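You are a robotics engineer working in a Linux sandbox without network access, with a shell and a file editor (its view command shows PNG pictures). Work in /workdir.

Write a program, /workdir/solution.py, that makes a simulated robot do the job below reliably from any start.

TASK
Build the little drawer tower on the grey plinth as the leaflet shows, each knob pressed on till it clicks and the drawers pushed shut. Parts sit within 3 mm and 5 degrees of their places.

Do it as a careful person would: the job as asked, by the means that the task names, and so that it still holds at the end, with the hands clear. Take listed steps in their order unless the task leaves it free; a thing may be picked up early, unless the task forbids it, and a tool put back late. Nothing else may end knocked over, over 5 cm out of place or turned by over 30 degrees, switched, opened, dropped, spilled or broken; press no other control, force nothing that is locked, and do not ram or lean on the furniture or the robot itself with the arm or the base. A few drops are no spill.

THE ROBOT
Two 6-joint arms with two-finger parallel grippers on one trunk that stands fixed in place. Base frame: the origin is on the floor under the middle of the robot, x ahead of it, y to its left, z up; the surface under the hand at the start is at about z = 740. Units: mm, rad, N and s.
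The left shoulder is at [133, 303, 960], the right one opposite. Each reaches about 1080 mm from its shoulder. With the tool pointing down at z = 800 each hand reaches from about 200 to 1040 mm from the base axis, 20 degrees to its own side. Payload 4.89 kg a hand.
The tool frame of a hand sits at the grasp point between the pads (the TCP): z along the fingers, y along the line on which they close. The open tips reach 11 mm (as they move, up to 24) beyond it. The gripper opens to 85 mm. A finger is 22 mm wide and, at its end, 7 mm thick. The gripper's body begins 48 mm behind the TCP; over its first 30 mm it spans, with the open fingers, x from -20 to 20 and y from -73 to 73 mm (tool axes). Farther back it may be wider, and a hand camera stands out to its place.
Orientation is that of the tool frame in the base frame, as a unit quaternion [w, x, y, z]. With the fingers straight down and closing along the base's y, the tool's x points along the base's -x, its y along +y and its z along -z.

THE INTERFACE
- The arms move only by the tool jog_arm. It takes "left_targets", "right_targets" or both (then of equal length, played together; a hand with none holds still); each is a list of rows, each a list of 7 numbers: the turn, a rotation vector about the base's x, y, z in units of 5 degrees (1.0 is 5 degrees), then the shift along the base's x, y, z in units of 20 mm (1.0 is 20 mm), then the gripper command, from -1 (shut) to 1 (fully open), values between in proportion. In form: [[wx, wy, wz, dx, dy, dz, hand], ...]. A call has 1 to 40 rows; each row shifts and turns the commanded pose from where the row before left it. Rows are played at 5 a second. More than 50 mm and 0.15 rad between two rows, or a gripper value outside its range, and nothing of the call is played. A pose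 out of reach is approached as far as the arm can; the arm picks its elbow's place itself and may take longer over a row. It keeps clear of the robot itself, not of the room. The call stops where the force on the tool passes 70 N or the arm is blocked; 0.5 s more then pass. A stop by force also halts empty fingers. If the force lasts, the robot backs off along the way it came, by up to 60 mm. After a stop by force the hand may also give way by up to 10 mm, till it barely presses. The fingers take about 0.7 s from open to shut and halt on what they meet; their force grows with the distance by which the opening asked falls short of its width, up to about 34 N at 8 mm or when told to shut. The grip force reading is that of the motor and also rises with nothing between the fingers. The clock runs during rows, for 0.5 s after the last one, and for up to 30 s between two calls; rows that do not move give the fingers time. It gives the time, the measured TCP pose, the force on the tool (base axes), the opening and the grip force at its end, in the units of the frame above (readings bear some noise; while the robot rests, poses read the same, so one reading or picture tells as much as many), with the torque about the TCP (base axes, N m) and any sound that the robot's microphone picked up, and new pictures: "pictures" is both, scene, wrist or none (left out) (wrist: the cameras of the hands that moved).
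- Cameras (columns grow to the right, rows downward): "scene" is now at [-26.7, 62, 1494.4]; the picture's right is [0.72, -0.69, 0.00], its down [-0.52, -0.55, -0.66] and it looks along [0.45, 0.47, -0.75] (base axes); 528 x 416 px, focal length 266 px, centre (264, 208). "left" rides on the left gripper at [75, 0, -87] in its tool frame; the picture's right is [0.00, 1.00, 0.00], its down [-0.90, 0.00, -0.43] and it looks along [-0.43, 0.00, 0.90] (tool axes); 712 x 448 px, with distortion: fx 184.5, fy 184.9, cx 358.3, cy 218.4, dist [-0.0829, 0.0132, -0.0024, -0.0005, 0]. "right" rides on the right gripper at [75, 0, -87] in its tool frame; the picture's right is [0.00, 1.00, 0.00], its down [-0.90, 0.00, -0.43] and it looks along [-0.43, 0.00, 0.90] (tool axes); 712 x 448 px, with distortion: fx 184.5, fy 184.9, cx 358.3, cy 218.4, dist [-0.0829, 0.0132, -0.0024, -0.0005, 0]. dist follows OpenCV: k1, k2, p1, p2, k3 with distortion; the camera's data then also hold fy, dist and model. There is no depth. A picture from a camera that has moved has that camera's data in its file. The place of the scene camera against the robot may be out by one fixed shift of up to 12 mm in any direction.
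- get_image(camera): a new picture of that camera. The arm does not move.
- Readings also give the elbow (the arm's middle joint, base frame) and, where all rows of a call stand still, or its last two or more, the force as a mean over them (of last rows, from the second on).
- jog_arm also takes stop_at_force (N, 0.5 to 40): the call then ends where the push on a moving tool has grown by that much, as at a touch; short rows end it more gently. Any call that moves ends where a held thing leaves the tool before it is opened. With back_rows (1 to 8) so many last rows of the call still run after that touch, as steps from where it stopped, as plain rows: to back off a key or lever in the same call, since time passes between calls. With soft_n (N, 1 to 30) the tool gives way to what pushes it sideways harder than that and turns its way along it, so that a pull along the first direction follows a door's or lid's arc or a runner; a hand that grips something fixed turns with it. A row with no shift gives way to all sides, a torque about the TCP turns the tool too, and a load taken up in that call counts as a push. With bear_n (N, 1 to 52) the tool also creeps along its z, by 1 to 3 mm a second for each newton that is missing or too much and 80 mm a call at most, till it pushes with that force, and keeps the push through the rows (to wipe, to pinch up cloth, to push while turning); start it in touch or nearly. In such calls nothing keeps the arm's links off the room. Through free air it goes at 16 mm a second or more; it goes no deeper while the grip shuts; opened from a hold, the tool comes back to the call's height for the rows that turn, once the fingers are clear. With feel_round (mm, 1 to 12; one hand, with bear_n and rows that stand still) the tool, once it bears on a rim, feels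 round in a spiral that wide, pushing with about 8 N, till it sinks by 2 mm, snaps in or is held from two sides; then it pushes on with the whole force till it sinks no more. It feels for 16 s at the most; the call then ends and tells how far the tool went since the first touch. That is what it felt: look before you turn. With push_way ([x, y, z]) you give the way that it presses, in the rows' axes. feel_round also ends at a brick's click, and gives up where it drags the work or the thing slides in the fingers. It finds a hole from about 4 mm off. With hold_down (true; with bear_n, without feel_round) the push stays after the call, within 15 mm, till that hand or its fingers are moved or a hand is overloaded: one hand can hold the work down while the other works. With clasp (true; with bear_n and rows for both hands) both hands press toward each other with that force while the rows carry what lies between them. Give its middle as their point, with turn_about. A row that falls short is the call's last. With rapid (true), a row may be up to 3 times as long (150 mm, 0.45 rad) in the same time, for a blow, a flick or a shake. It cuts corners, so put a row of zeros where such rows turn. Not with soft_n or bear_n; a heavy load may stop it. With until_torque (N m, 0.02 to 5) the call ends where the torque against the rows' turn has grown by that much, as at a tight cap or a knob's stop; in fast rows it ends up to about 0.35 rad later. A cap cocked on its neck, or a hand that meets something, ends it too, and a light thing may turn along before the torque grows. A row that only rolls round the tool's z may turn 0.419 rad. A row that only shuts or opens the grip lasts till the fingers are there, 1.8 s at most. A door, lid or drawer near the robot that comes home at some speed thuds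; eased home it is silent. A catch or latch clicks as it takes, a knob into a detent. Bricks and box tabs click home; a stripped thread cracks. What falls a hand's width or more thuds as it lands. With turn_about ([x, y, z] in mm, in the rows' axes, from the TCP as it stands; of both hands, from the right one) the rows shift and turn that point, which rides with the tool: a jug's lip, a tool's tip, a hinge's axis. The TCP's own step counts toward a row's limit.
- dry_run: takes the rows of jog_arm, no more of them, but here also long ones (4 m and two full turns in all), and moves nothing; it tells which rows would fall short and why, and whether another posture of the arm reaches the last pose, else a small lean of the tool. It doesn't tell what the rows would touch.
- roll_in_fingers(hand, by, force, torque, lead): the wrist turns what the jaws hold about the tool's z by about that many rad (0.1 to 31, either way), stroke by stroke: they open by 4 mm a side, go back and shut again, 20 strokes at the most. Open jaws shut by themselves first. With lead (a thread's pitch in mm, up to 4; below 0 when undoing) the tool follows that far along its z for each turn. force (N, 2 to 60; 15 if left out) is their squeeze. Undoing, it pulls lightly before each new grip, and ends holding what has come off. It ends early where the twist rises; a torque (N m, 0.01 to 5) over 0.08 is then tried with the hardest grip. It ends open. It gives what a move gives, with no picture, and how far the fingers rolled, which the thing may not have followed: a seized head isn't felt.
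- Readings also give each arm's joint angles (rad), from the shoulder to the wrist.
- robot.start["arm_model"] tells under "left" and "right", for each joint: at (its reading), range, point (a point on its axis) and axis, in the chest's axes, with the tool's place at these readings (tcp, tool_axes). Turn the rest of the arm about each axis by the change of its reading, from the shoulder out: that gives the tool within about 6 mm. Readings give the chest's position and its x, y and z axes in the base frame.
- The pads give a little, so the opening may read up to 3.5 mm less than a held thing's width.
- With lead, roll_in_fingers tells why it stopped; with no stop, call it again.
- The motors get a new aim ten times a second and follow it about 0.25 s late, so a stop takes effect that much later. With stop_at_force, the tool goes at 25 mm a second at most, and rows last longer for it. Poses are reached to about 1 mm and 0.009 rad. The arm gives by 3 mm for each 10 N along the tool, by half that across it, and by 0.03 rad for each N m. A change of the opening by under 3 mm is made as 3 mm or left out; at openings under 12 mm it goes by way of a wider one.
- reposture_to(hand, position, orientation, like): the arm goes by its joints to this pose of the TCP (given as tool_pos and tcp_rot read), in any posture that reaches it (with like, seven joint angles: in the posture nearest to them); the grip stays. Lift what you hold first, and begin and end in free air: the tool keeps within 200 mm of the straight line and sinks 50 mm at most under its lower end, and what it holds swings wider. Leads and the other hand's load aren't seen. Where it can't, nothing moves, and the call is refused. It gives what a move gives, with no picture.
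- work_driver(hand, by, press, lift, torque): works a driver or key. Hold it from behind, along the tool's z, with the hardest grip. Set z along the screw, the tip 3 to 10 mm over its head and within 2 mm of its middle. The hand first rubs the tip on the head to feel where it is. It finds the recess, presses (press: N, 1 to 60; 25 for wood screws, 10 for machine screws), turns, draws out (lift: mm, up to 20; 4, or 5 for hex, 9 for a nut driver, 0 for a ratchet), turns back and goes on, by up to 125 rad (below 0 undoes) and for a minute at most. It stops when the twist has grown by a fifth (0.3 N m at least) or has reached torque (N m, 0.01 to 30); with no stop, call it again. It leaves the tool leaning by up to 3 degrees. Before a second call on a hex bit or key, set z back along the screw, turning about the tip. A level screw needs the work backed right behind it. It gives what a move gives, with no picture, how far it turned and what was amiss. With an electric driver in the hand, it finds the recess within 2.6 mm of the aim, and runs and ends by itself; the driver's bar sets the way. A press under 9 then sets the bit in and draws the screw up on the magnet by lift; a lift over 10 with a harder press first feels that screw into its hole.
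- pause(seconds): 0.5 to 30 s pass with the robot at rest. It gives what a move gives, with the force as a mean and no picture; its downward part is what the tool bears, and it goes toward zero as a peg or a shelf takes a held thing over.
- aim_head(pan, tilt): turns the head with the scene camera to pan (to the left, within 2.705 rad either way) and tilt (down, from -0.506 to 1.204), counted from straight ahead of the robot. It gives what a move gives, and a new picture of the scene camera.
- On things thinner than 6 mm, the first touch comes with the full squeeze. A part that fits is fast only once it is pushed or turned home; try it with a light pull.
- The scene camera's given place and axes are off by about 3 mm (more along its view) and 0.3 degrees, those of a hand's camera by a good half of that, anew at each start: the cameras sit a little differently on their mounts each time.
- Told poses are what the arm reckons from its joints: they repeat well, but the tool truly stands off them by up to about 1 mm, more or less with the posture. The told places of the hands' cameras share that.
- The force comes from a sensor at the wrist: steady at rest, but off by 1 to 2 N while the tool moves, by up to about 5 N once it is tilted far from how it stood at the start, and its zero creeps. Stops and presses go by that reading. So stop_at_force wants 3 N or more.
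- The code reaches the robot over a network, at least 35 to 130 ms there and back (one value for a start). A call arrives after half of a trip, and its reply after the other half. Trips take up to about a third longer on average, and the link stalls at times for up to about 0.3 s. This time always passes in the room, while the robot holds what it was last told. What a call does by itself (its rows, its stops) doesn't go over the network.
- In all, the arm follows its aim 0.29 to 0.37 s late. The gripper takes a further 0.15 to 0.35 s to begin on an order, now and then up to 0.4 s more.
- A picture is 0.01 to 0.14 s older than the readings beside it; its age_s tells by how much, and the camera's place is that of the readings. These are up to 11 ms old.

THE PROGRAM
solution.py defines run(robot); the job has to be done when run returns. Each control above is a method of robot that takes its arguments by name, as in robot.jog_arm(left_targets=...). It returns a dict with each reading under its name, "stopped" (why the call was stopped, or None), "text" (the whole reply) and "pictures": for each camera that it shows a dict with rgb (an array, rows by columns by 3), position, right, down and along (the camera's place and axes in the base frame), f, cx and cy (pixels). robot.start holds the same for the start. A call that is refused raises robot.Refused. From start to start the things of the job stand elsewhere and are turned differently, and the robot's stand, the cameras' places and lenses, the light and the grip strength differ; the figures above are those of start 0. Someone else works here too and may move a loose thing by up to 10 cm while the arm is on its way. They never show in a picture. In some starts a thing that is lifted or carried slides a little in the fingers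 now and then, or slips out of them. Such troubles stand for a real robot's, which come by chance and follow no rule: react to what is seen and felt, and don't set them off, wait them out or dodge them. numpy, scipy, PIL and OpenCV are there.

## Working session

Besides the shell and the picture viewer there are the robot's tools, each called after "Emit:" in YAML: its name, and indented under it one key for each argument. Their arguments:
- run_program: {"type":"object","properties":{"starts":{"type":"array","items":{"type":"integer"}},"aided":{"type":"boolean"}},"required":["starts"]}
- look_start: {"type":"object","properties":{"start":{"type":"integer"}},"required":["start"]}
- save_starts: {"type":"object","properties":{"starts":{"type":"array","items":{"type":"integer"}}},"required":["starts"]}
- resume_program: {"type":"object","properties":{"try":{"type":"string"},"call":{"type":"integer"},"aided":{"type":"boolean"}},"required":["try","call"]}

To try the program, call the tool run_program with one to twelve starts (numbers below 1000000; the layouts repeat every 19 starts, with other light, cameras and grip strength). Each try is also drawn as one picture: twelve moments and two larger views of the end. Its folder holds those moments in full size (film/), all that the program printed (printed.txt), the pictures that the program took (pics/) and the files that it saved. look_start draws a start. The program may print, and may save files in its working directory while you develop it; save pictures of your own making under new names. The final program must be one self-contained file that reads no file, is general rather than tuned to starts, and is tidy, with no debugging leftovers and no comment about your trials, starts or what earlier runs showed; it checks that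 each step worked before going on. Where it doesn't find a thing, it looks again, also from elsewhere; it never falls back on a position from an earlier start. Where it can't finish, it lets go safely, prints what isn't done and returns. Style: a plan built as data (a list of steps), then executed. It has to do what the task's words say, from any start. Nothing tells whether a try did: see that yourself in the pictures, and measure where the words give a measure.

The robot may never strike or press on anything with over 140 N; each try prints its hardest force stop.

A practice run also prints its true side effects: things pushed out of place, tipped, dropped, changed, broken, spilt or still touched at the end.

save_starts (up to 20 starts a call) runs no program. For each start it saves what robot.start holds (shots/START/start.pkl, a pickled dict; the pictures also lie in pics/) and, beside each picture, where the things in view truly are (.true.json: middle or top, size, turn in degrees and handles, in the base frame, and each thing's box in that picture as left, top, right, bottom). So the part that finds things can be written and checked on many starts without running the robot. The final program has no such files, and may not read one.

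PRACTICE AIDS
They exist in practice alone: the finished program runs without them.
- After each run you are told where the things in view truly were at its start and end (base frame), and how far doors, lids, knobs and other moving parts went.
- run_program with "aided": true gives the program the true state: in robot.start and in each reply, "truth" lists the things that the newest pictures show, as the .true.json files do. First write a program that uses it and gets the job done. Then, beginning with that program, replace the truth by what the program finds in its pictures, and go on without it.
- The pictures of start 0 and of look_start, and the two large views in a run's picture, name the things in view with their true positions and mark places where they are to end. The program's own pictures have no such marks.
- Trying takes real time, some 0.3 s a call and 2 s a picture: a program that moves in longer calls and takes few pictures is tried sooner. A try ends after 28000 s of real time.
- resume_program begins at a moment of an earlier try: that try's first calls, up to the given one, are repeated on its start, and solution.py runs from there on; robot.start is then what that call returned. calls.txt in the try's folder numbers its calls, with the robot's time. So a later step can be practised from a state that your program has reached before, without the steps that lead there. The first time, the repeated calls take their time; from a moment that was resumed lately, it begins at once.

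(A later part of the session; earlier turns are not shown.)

View /workdir/pics/all_scene_0.png

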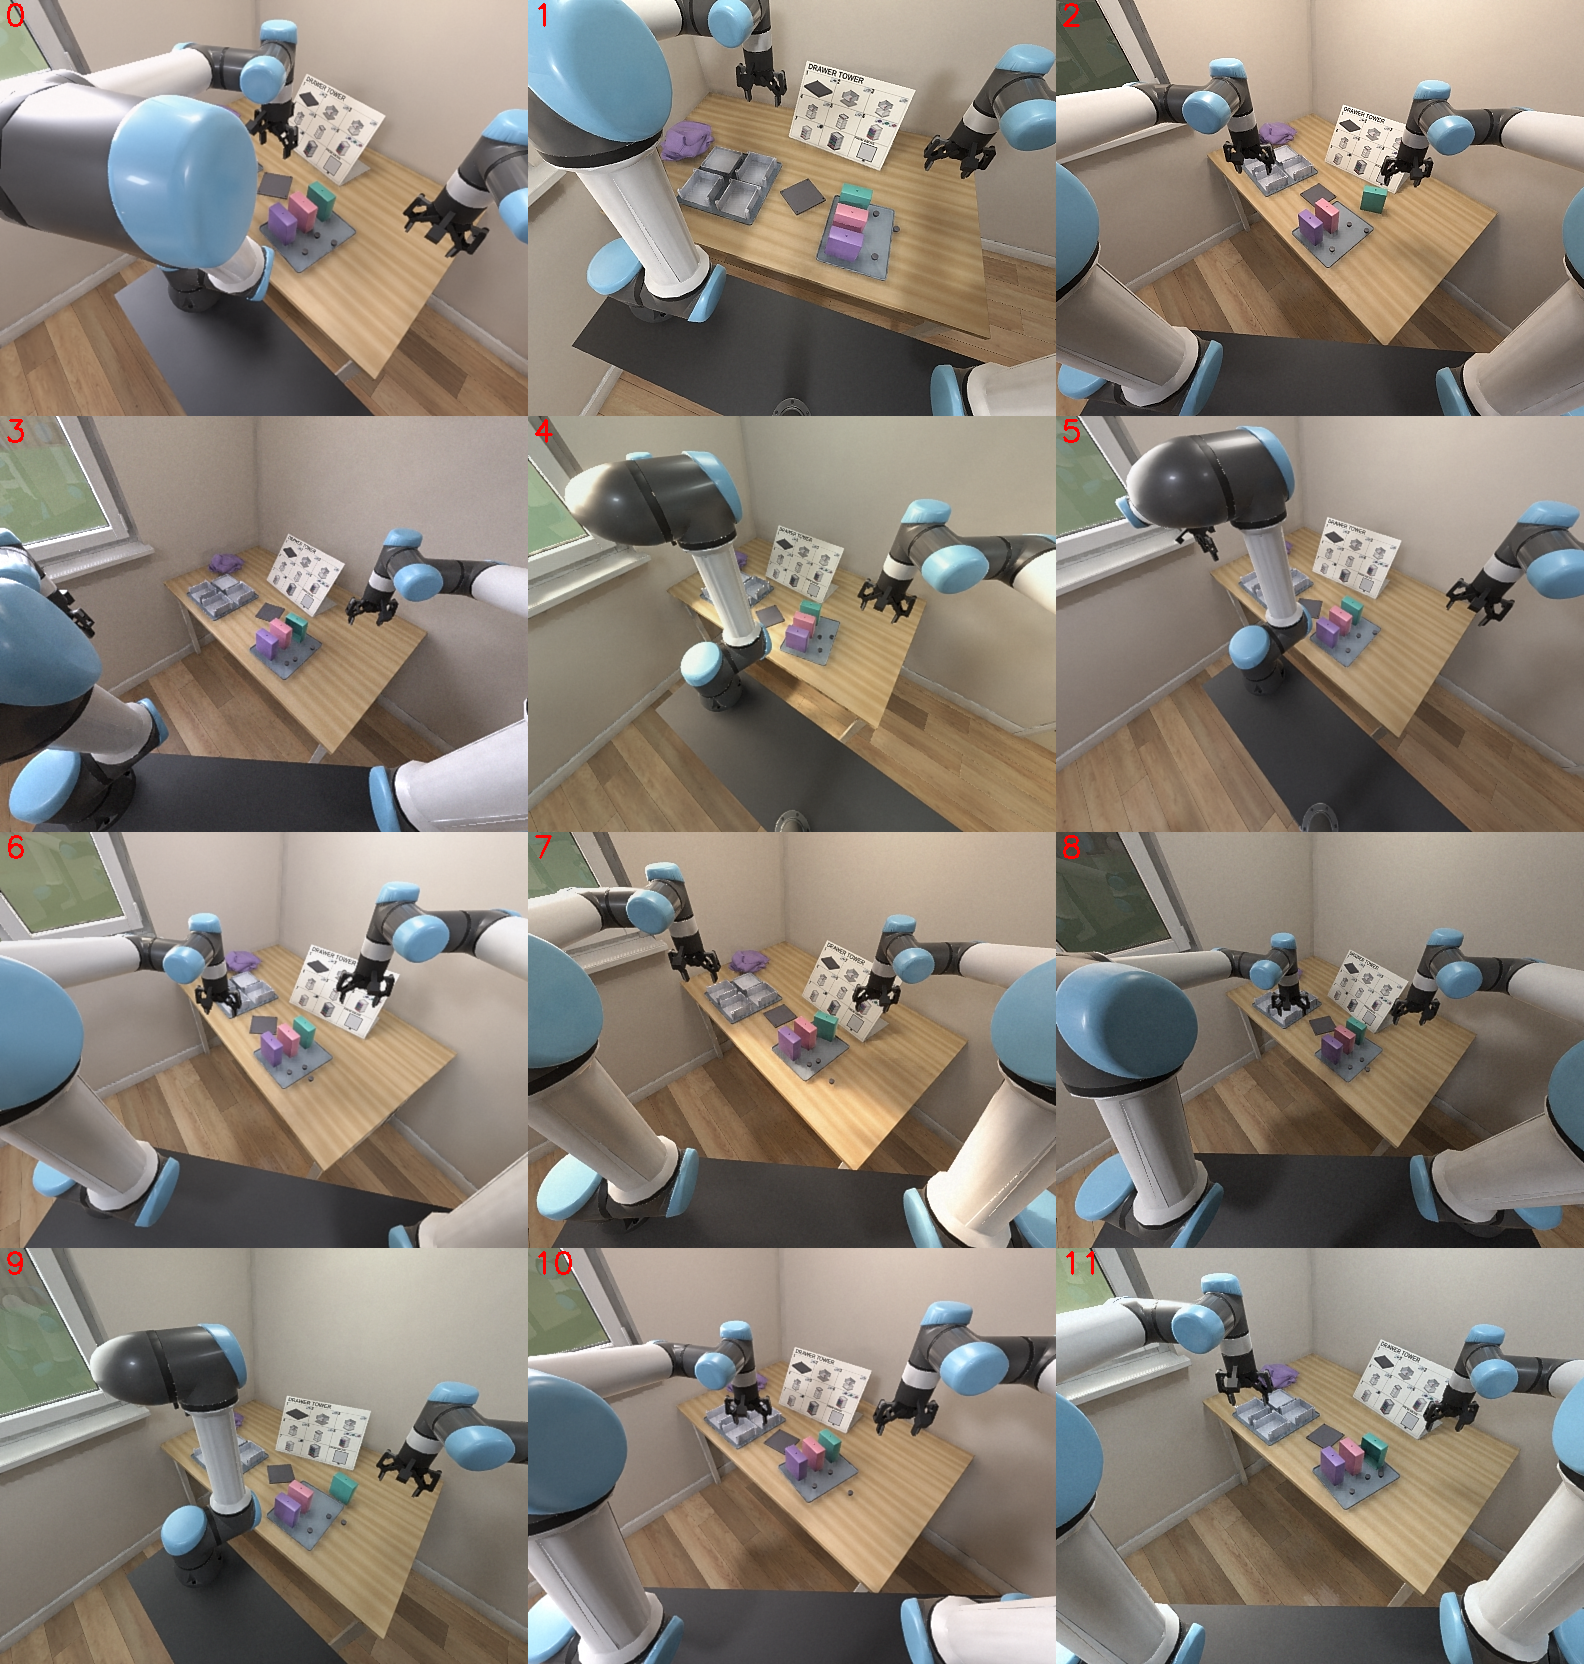

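View /workdir/pics/all_left_0.png

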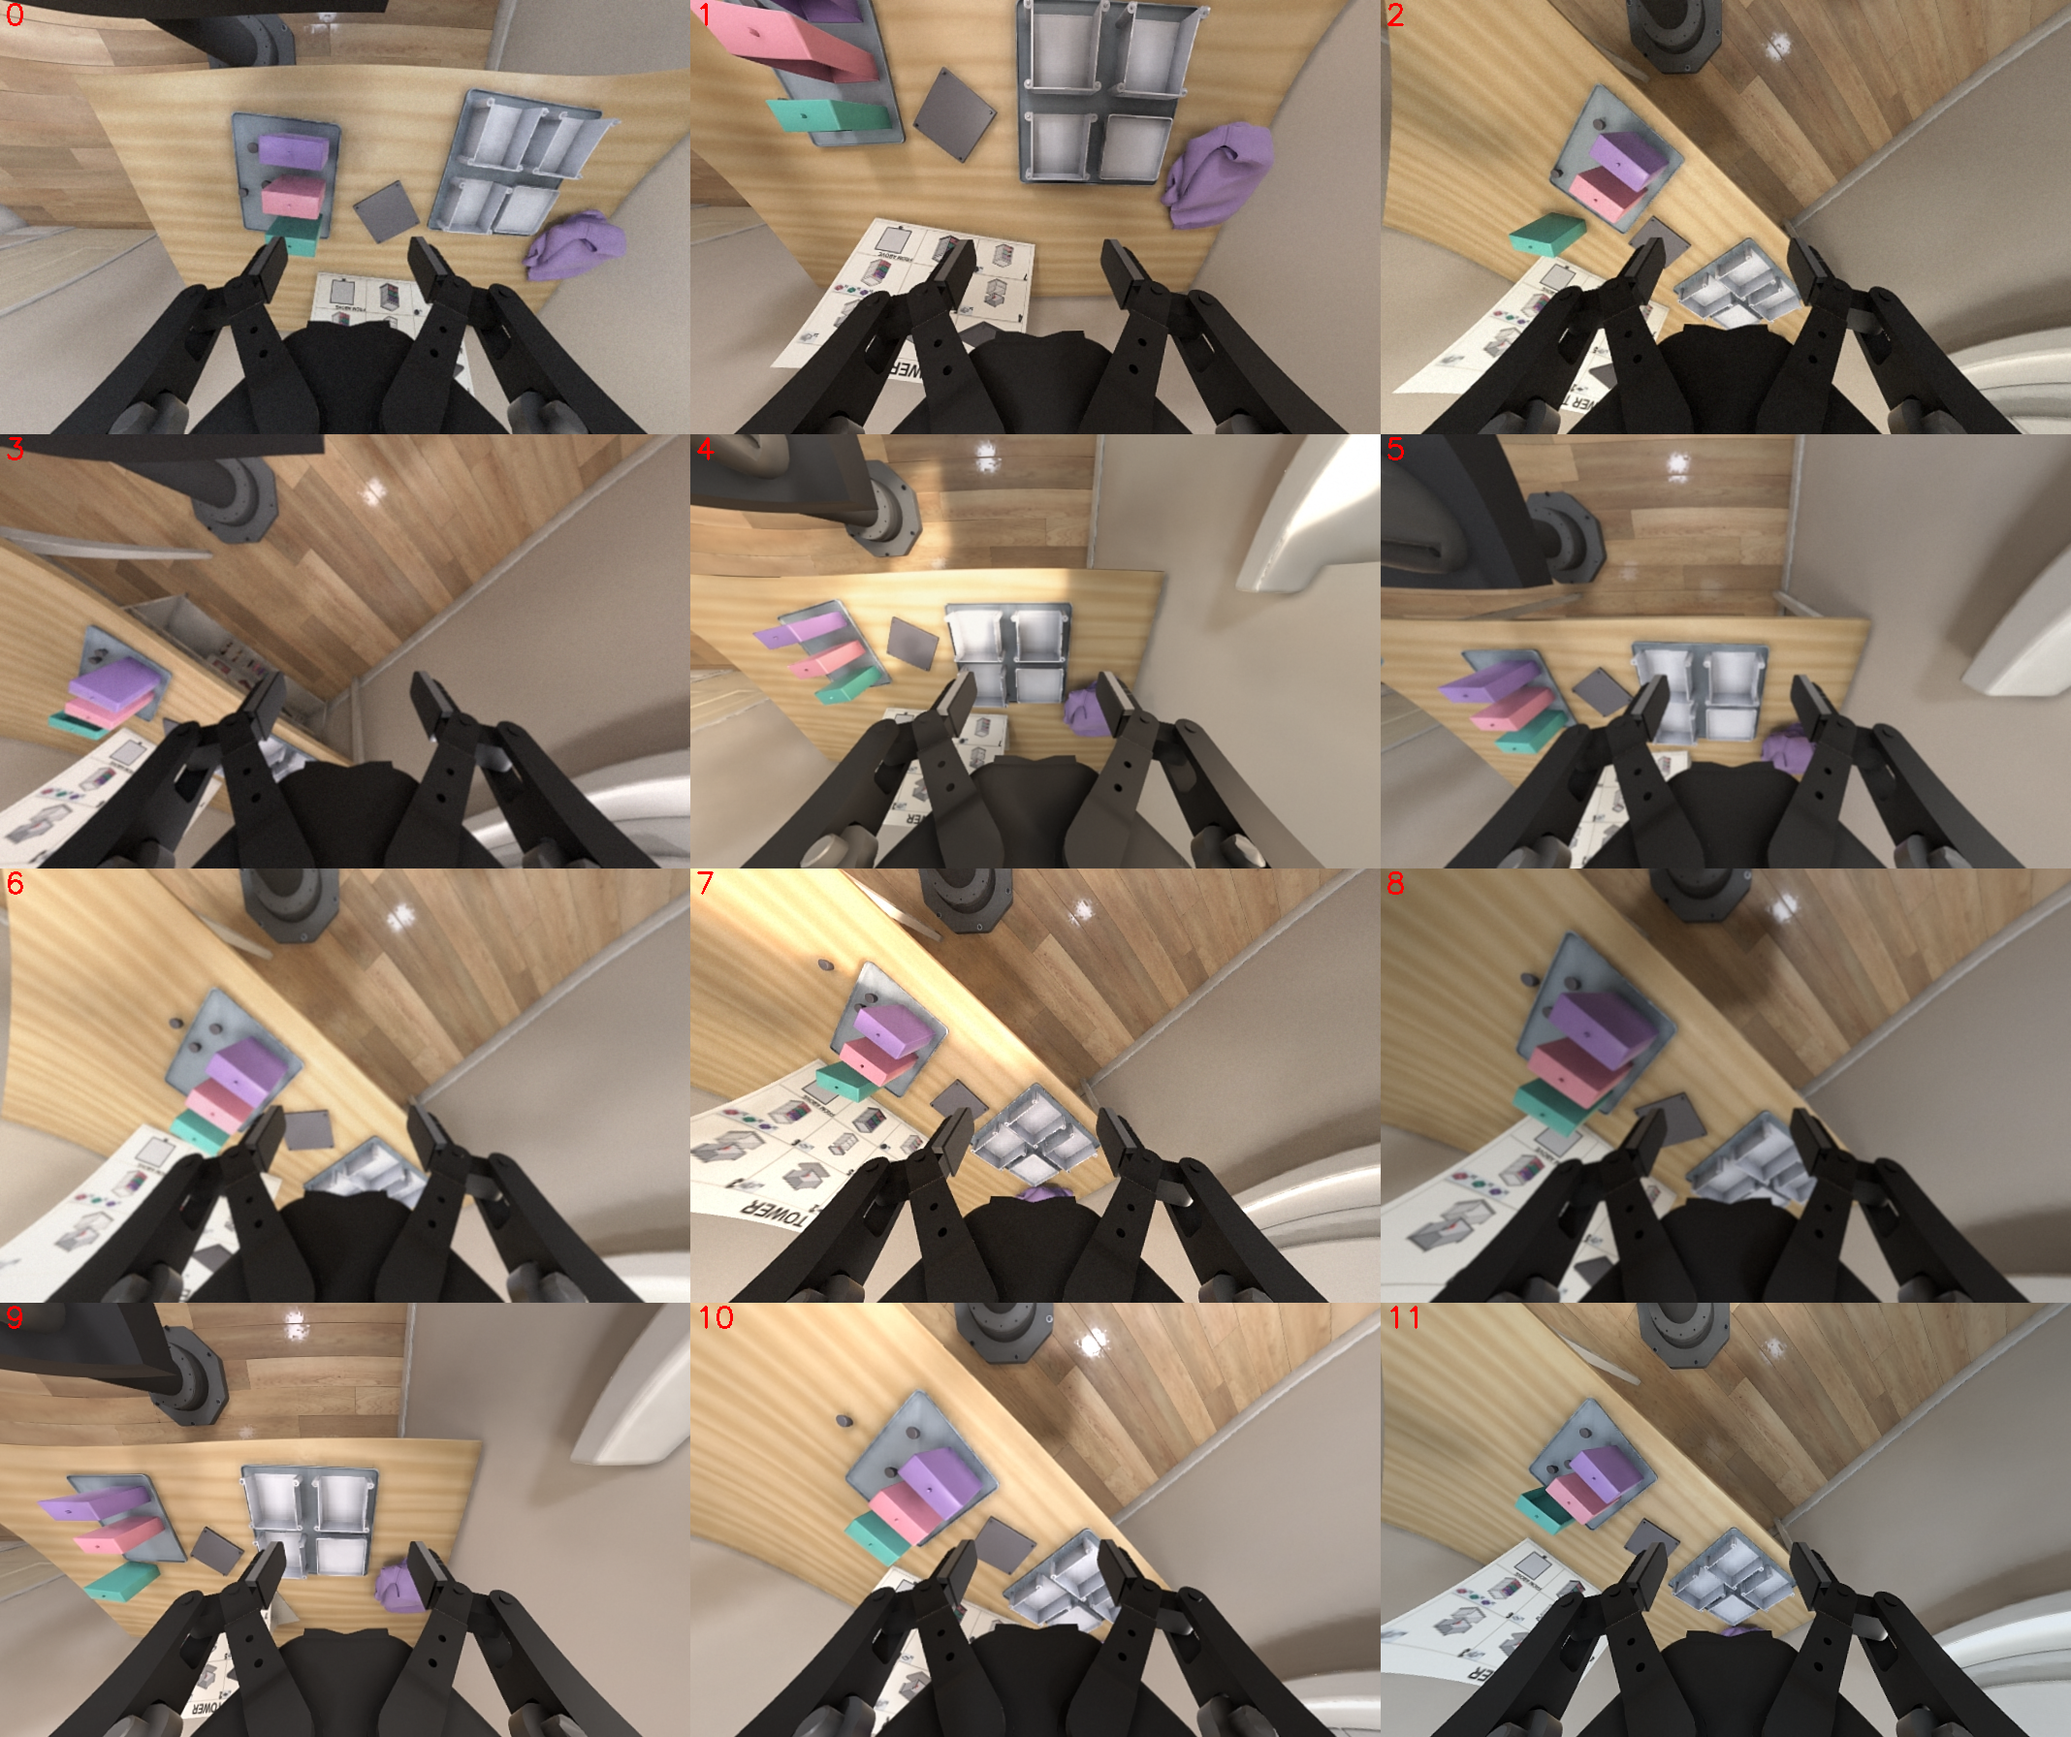

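Emit:
look_start:
  start: 1

```text
clock: 0.0
left_tool_pos: [625.0, 330.1, 1043.8]
left_tcp_rot: [-0.001, -0.001, 1.0, 0.0]
left_contact_force: [0.0, 0.0, 0.0]
left_ft_torque: [0.0, 0.0, 0.0]
left_gripper_width: 85.2
left_grasp_force: 0.0
left_joint angles: [-0.079, 0.18, 0.0, 1.63, 1.806, 1.571, -0.077]
left_elbow: [135.9, 419.0, 1378.0]
right_tool_pos: [564.8, -222.4, 984.6]
right_tcp_rot: [-0.001, 0.001, 1.0, 0.0]
right_contact_force: [0.0, 0.0, 0.0]
right_ft_torque: [0.0, 0.0, 0.0]
right_gripper_width: 85.2
right_grasp_force: 0.1
right_joint angles: [0.124, 0.154, 0.0, 1.819, 1.97, 1.571, 0.124]
right_elbow: [123.9, -404.9, 1380.1]
chest position: [0.2, 0.1, 960.1]
chest axes: [[1.0, 0.0, 0.0], [0.0, 1.0, 0.0], [0.0, 0.0, 1.0]]
head pan, tilt: [0.325, 0.97]
pictures: runs/002_start1/pics/000_scene.png, runs/002_start1/pics/000_right.png, runs/002_start1/pics/000_left.png
```

View /workdir/runs/002_start1/pics/000_scene.png

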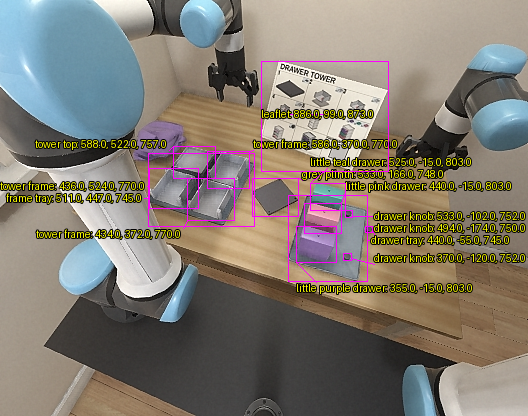

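View /workdir/runs/002_start1/pics/000_left.png

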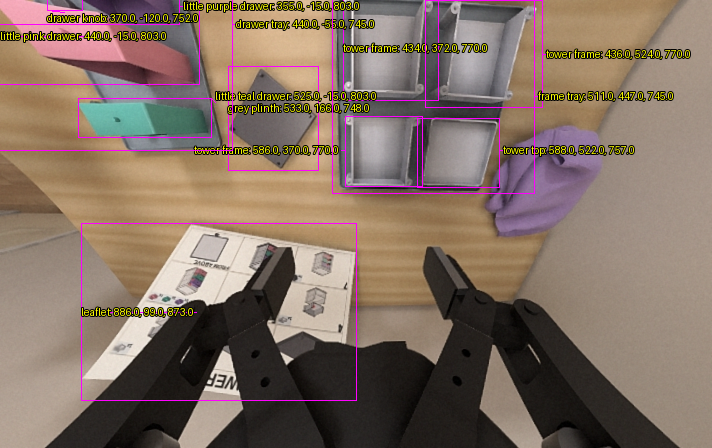

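```bash
cd /workdir; mkdir -p dev; cat > dev/base.py <<'E'
import numpy as np, cv2, pickle, math
from scipy.spatial.transform import Rotation as Rot

def unit(v):
    v=np.asarray(v,float); return v/np.linalg.norm(v)
def q2R(q): return Rot.from_quat([q[1],q[2],q[3],q[0]]).as_matrix()
def R2q(R):
    x,y,z,w=Rot.from_matrix(R).as_quat(); return [float(w),float(x),float(y),float(z)]
def frame(z,x):
    z=unit(z); x=np.asarray(x,float); x=unit(x-z*(x@z)); return np.column_stack([x,np.cross(z,x),z])
def dirn(deg): return np.array([math.cos(math.radians(deg)),math.sin(math.radians(deg)),0.])
UP=np.array([0,0,1.])
CAM=np.array([75.,0,-87])
class Arm:
    def __init__(s,robot,side):
        s.r=robot; s.side=side; s.take(robot.start); s.g=s.width/85*2-1 if s.width<84 else 1; s.n=0
    def take(s,rep):
        s.rep=rep; s.p=np.array(rep[s.side+'_tool_pos'],float); s.R=q2R(rep[s.side+'_tcp_rot']); s.width=rep[s.side+'_gripper_width']; s.F=np.array(rep[s.side+'_contact_force']); s.q=rep[s.side+'_joint angles']
    def go(s,p=None,R=None,g=None,step=40,astep=0.13,hold=0,**kw):
        p=s.p if p is None else np.asarray(p,float); R=s.R if R is None else R
        if g is not None: s.g=g
        d=p-s.p; w=Rot.from_matrix(R@s.R.T).as_rotvec()
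        n=max(1,math.ceil(np.linalg.norm(d)/step),math.ceil(np.linalg.norm(w)/astep))
        rows=[list(w/n/math.radians(5))+list(d/n/20)+[s.g]]*n+[[0]*6+[s.g]]*hold
        rows=[[float(x) for x in r] for r in rows]
        for i in range(0,len(rows),40):
            rep=s.r.jog_arm(**{s.side+'_targets':rows[i:i+40]},**kw); s.take(rep)
            if rep['stopped']: print('STOP',rep['stopped']); break
        return rep
    def shot(s,name):
        rep=s.r.get_image(camera=s.side); pic=rep['pictures'][s.side]
        pickle.dump(dict(pic=pic,p=s.p,R=s.R,truth=rep.get('truth'),width=s.width),open(name+'.pkl','wb'))
        return pic
    def say(s,t=''):
        print(t,s.side,s.p.round(1),'F',s.F,'w',s.width,'q',s.q)
E
cat > dev/e1.py <<'E'
def run(robot):
    L=Arm(robot,'left')
    n=dirn(-101-90)   # front normal
    xx=dirn(-101)
    c=np.array([886,99,873.])-n*(-20)
    z=unit(-n*math.cos(.6)-UP*math.sin(.6))
    R=frame(z,-UP)
    upv=-R[:,0]
    c=np.array([886,99,873.])+n*20
    L.go(p=L.p+UP*30)
    i=0
    rep=L.go(c-z*260-R@CAM,R); print(rep['text'])
    L.shot('leaf_all')
    for v in (60,-20,-90):
        for u in (-130,0,130):
            cam=c+xx*u+upv*(v+35)-z*160
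            L.go(cam-R@CAM,R); L.say(); L.shot(f'leaf{i}'); i+=1
E
cat dev/base.py dev/e1.py > solution.py
```

```text
(no output)
```

Emit:
run_program:
  starts: [1]
  aided: true

```text
start 1: the program ran to its end; ended at 22 s after 21 calls; force stops 0; side effects: none; picture: runs/003_start1/film.png
truly, at the start (base frame, mm): grey plinth middle [533.0, 166.0, 748.0], turned 139.0 degrees; tower frame middle [434.0, 372.0, 770.0], turned -91.0 degrees; little pink drawer middle [440.0, -15.0, 803.0], turned -90.0 degrees; tower frame middle [436.0, 524.0, 770.0], turned -91.0 degrees; little teal drawer middle [525.0, -15.0, 803.0], turned -90.0 degrees; tower frame middle [586.0, 370.0, 770.0], turned -91.0 degrees; little purple drawer middle [355.0, -15.0, 803.0], turned -90.0 degrees; tower top middle [588.0, 522.0, 757.0], turned -91.0 degrees; drawer knob middle [370.0, -120.0, 752.0], turned 90.0 degrees; drawer knob middle [533.0, -102.0, 752.0], turned -23.0 degrees; drawer knob middle [494.0, -174.0, 750.0], turned -33.0 degrees; drawer tray middle [440.0, -55.0, 745.0], turned -90.0 degrees; frame tray middle [511.0, 447.0, 745.0], turned -91.0 degrees; leaflet middle [886.0, 99.0, 873.0], turned -101.0 degrees
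truly, at the end (base frame, mm): grey plinth middle [533.0, 166.0, 748.0], turned 139.0 degrees; tower frame middle [434.0, 372.0, 770.0], turned -91.0 degrees; little pink drawer middle [440.0, -15.0, 803.0], turned -90.0 degrees; tower frame middle [436.0, 524.0, 770.0], turned -91.0 degrees; little teal drawer middle [525.0, -15.0, 803.0], turned -90.0 degrees; tower frame middle [586.0, 370.0, 770.0], turned -91.0 degrees; little purple drawer middle [355.0, -15.0, 803.0], turned -90.0 degrees; tower top middle [588.0, 522.0, 757.0], turned -91.0 degrees; drawer knob middle [370.0, -120.0, 752.0], turned 90.0 degrees; drawer knob middle [533.0, -102.0, 752.0], turned -23.0 degrees; drawer knob middle [494.0, -174.0, 750.0], turned -33.0 degrees; leaflet middle [886.0, 99.0, 873.0], turned -101.0 degrees; drawer tray middle [440.0, -55.0, 745.0], turned -90.0 degrees
clock: 4.0
left_tool_pos: [767.3, 122.3, 1032.7]
left_tcp_rot: [0.464, 0.086, 0.88, -0.044]
left_contact_force: [0.4, -0.2, -0.7]
left_ft_torque: [0.05, -0.03, -0.02]
left_gripper_width: 85.2
left_grasp_force: 0.1
left_joint angles: [0.236, 0.485, 0.0, 1.773, 3.229, 1.607, 0.021]
left_elbow: [251.0, 367.0, 1336.1]
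right_tool_pos: [564.8, -222.4, 984.6]
right_tcp_rot: [-0.001, 0.001, 1.0, 0.0]
right_contact_force: [-0.1, 0.5, 1.0]
right_ft_torque: [-0.07, -0.01, 0.0]
right_gripper_width: 85.2
right_grasp_force: 0.1
right_joint angles: [0.124, 0.154, 0.0, 1.819, 1.97, 1.571, 0.124]
right_elbow: [123.9, -404.9, 1380.1]
left joints allow a turn about the tool's z of: [2.967, -2.967]
chest position: [0.2, 0.1, 960.1]
chest axes: [[1.0, -0.0001, 0.0], [0.0001, 1.0, 0.0], [0.0, 0.0, 1.0]]
head pan, tilt: [0.325, 0.97]
 left [ 926.6  223.9 1054.1] F [ 0.1 -0.4 -0.7] w 85.2 q [0.035, 0.689, 0.0, 1.358, 3.009, 1.442, -0.093]
 left [ 901.2   95.5 1054.1] F [ 0.4 -0.4 -0.7] w 85.2 q [0.227, 0.728, 0.0, 1.292, 2.995, 1.602, 0.028]
 left [ 876.9  -31.2 1055.2] F [ 0.7 -0.3 -0.6] w 85.2 q [0.405, 0.817, 0.0, 1.121, 2.896, 1.745, 0.12]
 left [881.7 231.6 988.2] F [ 0.6 -0.4  0. ] w 85.2 q [0.024, 0.682, 0.0, 1.571, 3.215, 1.429, -0.098]
 left [857.4 104.9 989.1] F [ 1.1 -0.6 -1.2] w 85.2 q [0.229, 0.717, 0.0, 1.503, 3.189, 1.604, 0.024]
 left [832.3 -22.7 988.2] F [ 0.5 -0.3 -0.9] w 85.2 q [0.422, 0.799, 0.0, 1.344, 3.1, 1.765, 0.136]
 left [842.6 240.  930.8] F [ 1.1 -0.2 -0.7] w 85.2 q [0.012, 0.707, 0.0, 1.726, 3.398, 1.421, -0.103]
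 left [818.1 111.3 930.8] F [ 0.7 -0.1 -0.7] w 85.2 q [0.23, 0.742, 0.0, 1.656, 3.37, 1.6, 0.019]
 left [793.8 -14.9 930.5] F [ 0.6 -0.4 -0.7] w 85.2 q [0.435, 0.815, 0.0, 1.501, 3.271, 1.777, 0.141]
```

```bash
cd /workdir; ls runs/003_start1 runs/003_start1/pics; cat runs/003_start1/calls.txt | head; python3 -c "
import pickle,cv2,numpy as np
d='runs/003_start1/'
im=pickle.load(open(d+'leaf_all.pkl','rb'))['pic']['rgb'][::-1,::-1,::-1]
cv2.imwrite('pics/a.png',cv2.resize(im,None,fx=2,fy=2,interpolation=cv2.INTER_CUBIC))
ims=[pickle.load(open(d+f'leaf{i}.pkl','rb'))['pic']['rgb'][::-1,::-1,::-1] for i in range(9)]
cv2.imwrite('pics/b.png',np.vstack([np.hstack(ims[i:i+3]) for i in (0,3,6)]))
"
```

```text
runs/003_start1:
calls.txt
film
film.png
leaf0.pkl
leaf1.pkl
leaf2.pkl
leaf3.pkl
leaf4.pkl
leaf5.pkl
leaf6.pkl
leaf7.pkl
leaf8.pkl
leaf_all.pkl
pics
printed.txt
solution.py

runs/003_start1/pics:
000_left.json
000_left.png
000_right.json
000_right.png
000_scene.json
000_scene.png
003_left.json
003_left.png
006_left.json
006_left.png
008_left.json
008_left.png
010_left.json
010_left.png
013_left.json
013_left.png
015_left.json
015_left.png
017_left.json
017_left.png
020_left.json
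020_left.png
022_left.json
022_left.png
024_left.json
024_left.png
1 1.6 s jog_arm
2 4.0 s jog_arm
3 4.1 s get_image
4 5.9 s jog_arm
5 6.0 s get_image
6 7.5 s jog_arm
7 7.6 s get_image
8 9.2 s jog_arm
9 9.3 s get_image
10 12.4 s jog_arm
```

View /workdir/pics/b.png

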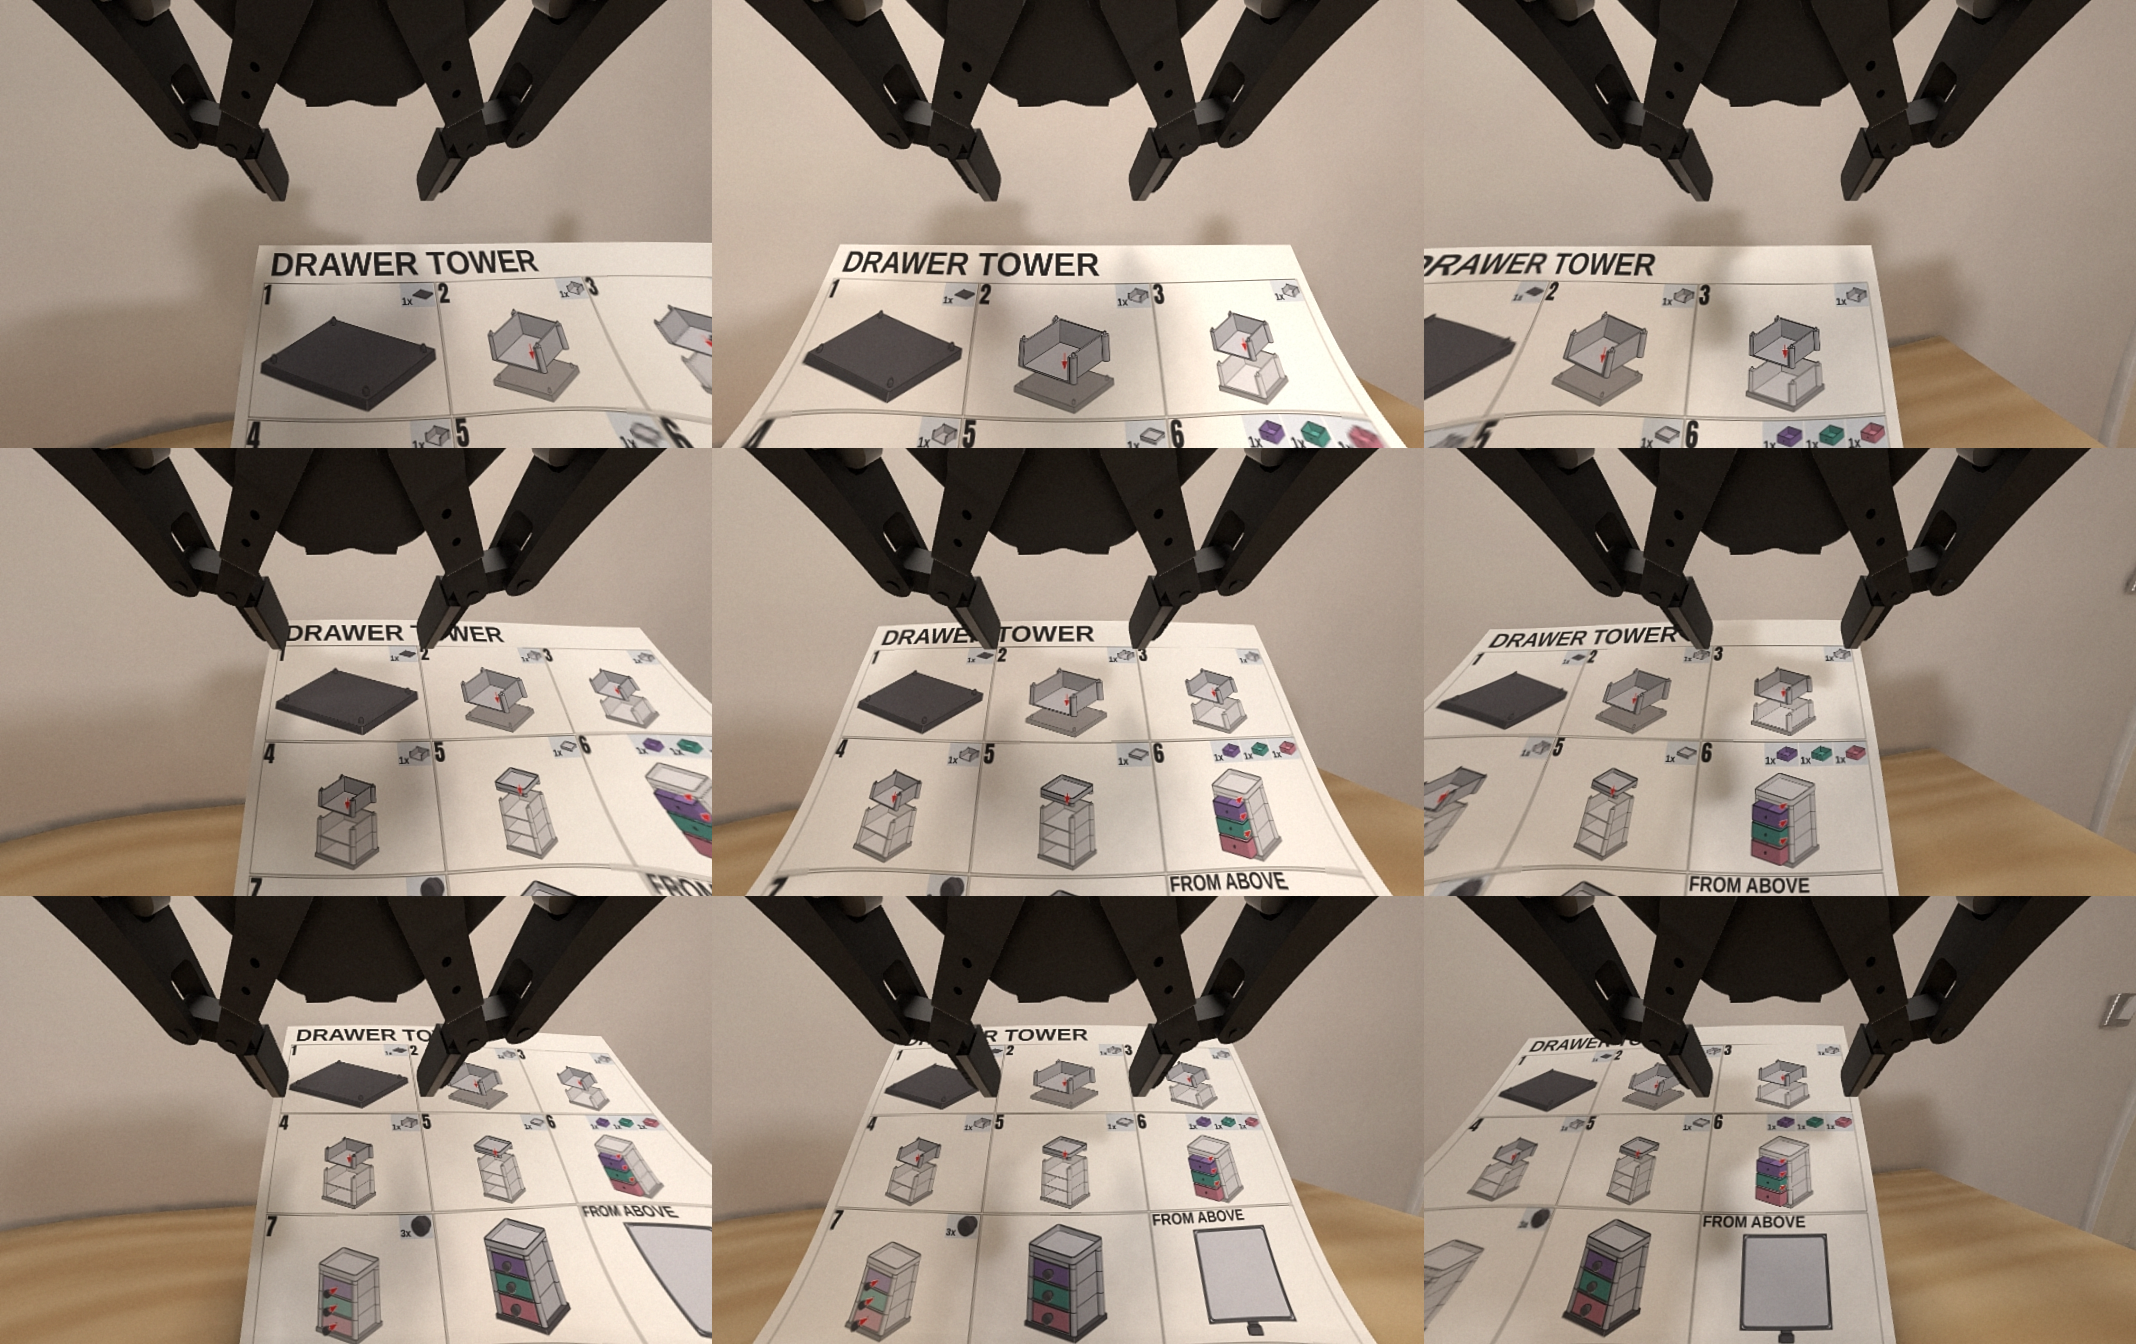

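```bash
cd /workdir; python3 -c "
import pickle,cv2,numpy as np
im=cv2.imread('pics/b.png')
def c(x,y,w=190,h=140): return cv2.resize(im[y:y+h,x:x+w],None,fx=3.5,fy=3.5,interpolation=cv2.INTER_CUBIC)
r=[[c(255,280),c(975,280),c(1690,280)],[c(250,738),c(975,738),c(1700,738)],[c(250,1204),c(985,1204),c(1700,1204)]]
cv2.imwrite('pics/a.png',np.vstack([np.hstack(x) for x in r]))
import json
ims=[]
for s in range(19):
    d=pickle.load(open(f'shots/{s}/start.pkl','rb'))
    im=d['pictures']['scene']['rgb'][:,:,::-1].copy()
    g=im.min(2).astype(float); 
    T=json.load(open(f'shots/{s}/pics/000_scene.true.json'))['things']
    b=[t['box'] for t in T if t['name']=='leaflet']
    if b: x,y=(b[0][0]+b[0][2])//2,(b[0][1]+b[0][3])//2
    else: x,y=325,150
    o=cv2.resize(im[y-60:y+70,x-65:x+65],None,fx=3,fy=3,interpolation=cv2.INTER_CUBIC)
    cv2.putText(o,str(s),(5,25),0,1,(0,0,255),2); ims.append(o)
ims.append(ims[0]*0)
cv2.imwrite('pics/c.png',np.vstack([np.hstack(ims[i:i+5]) for i in range(0,20,5)]))
"
```

```text
(no output)
```

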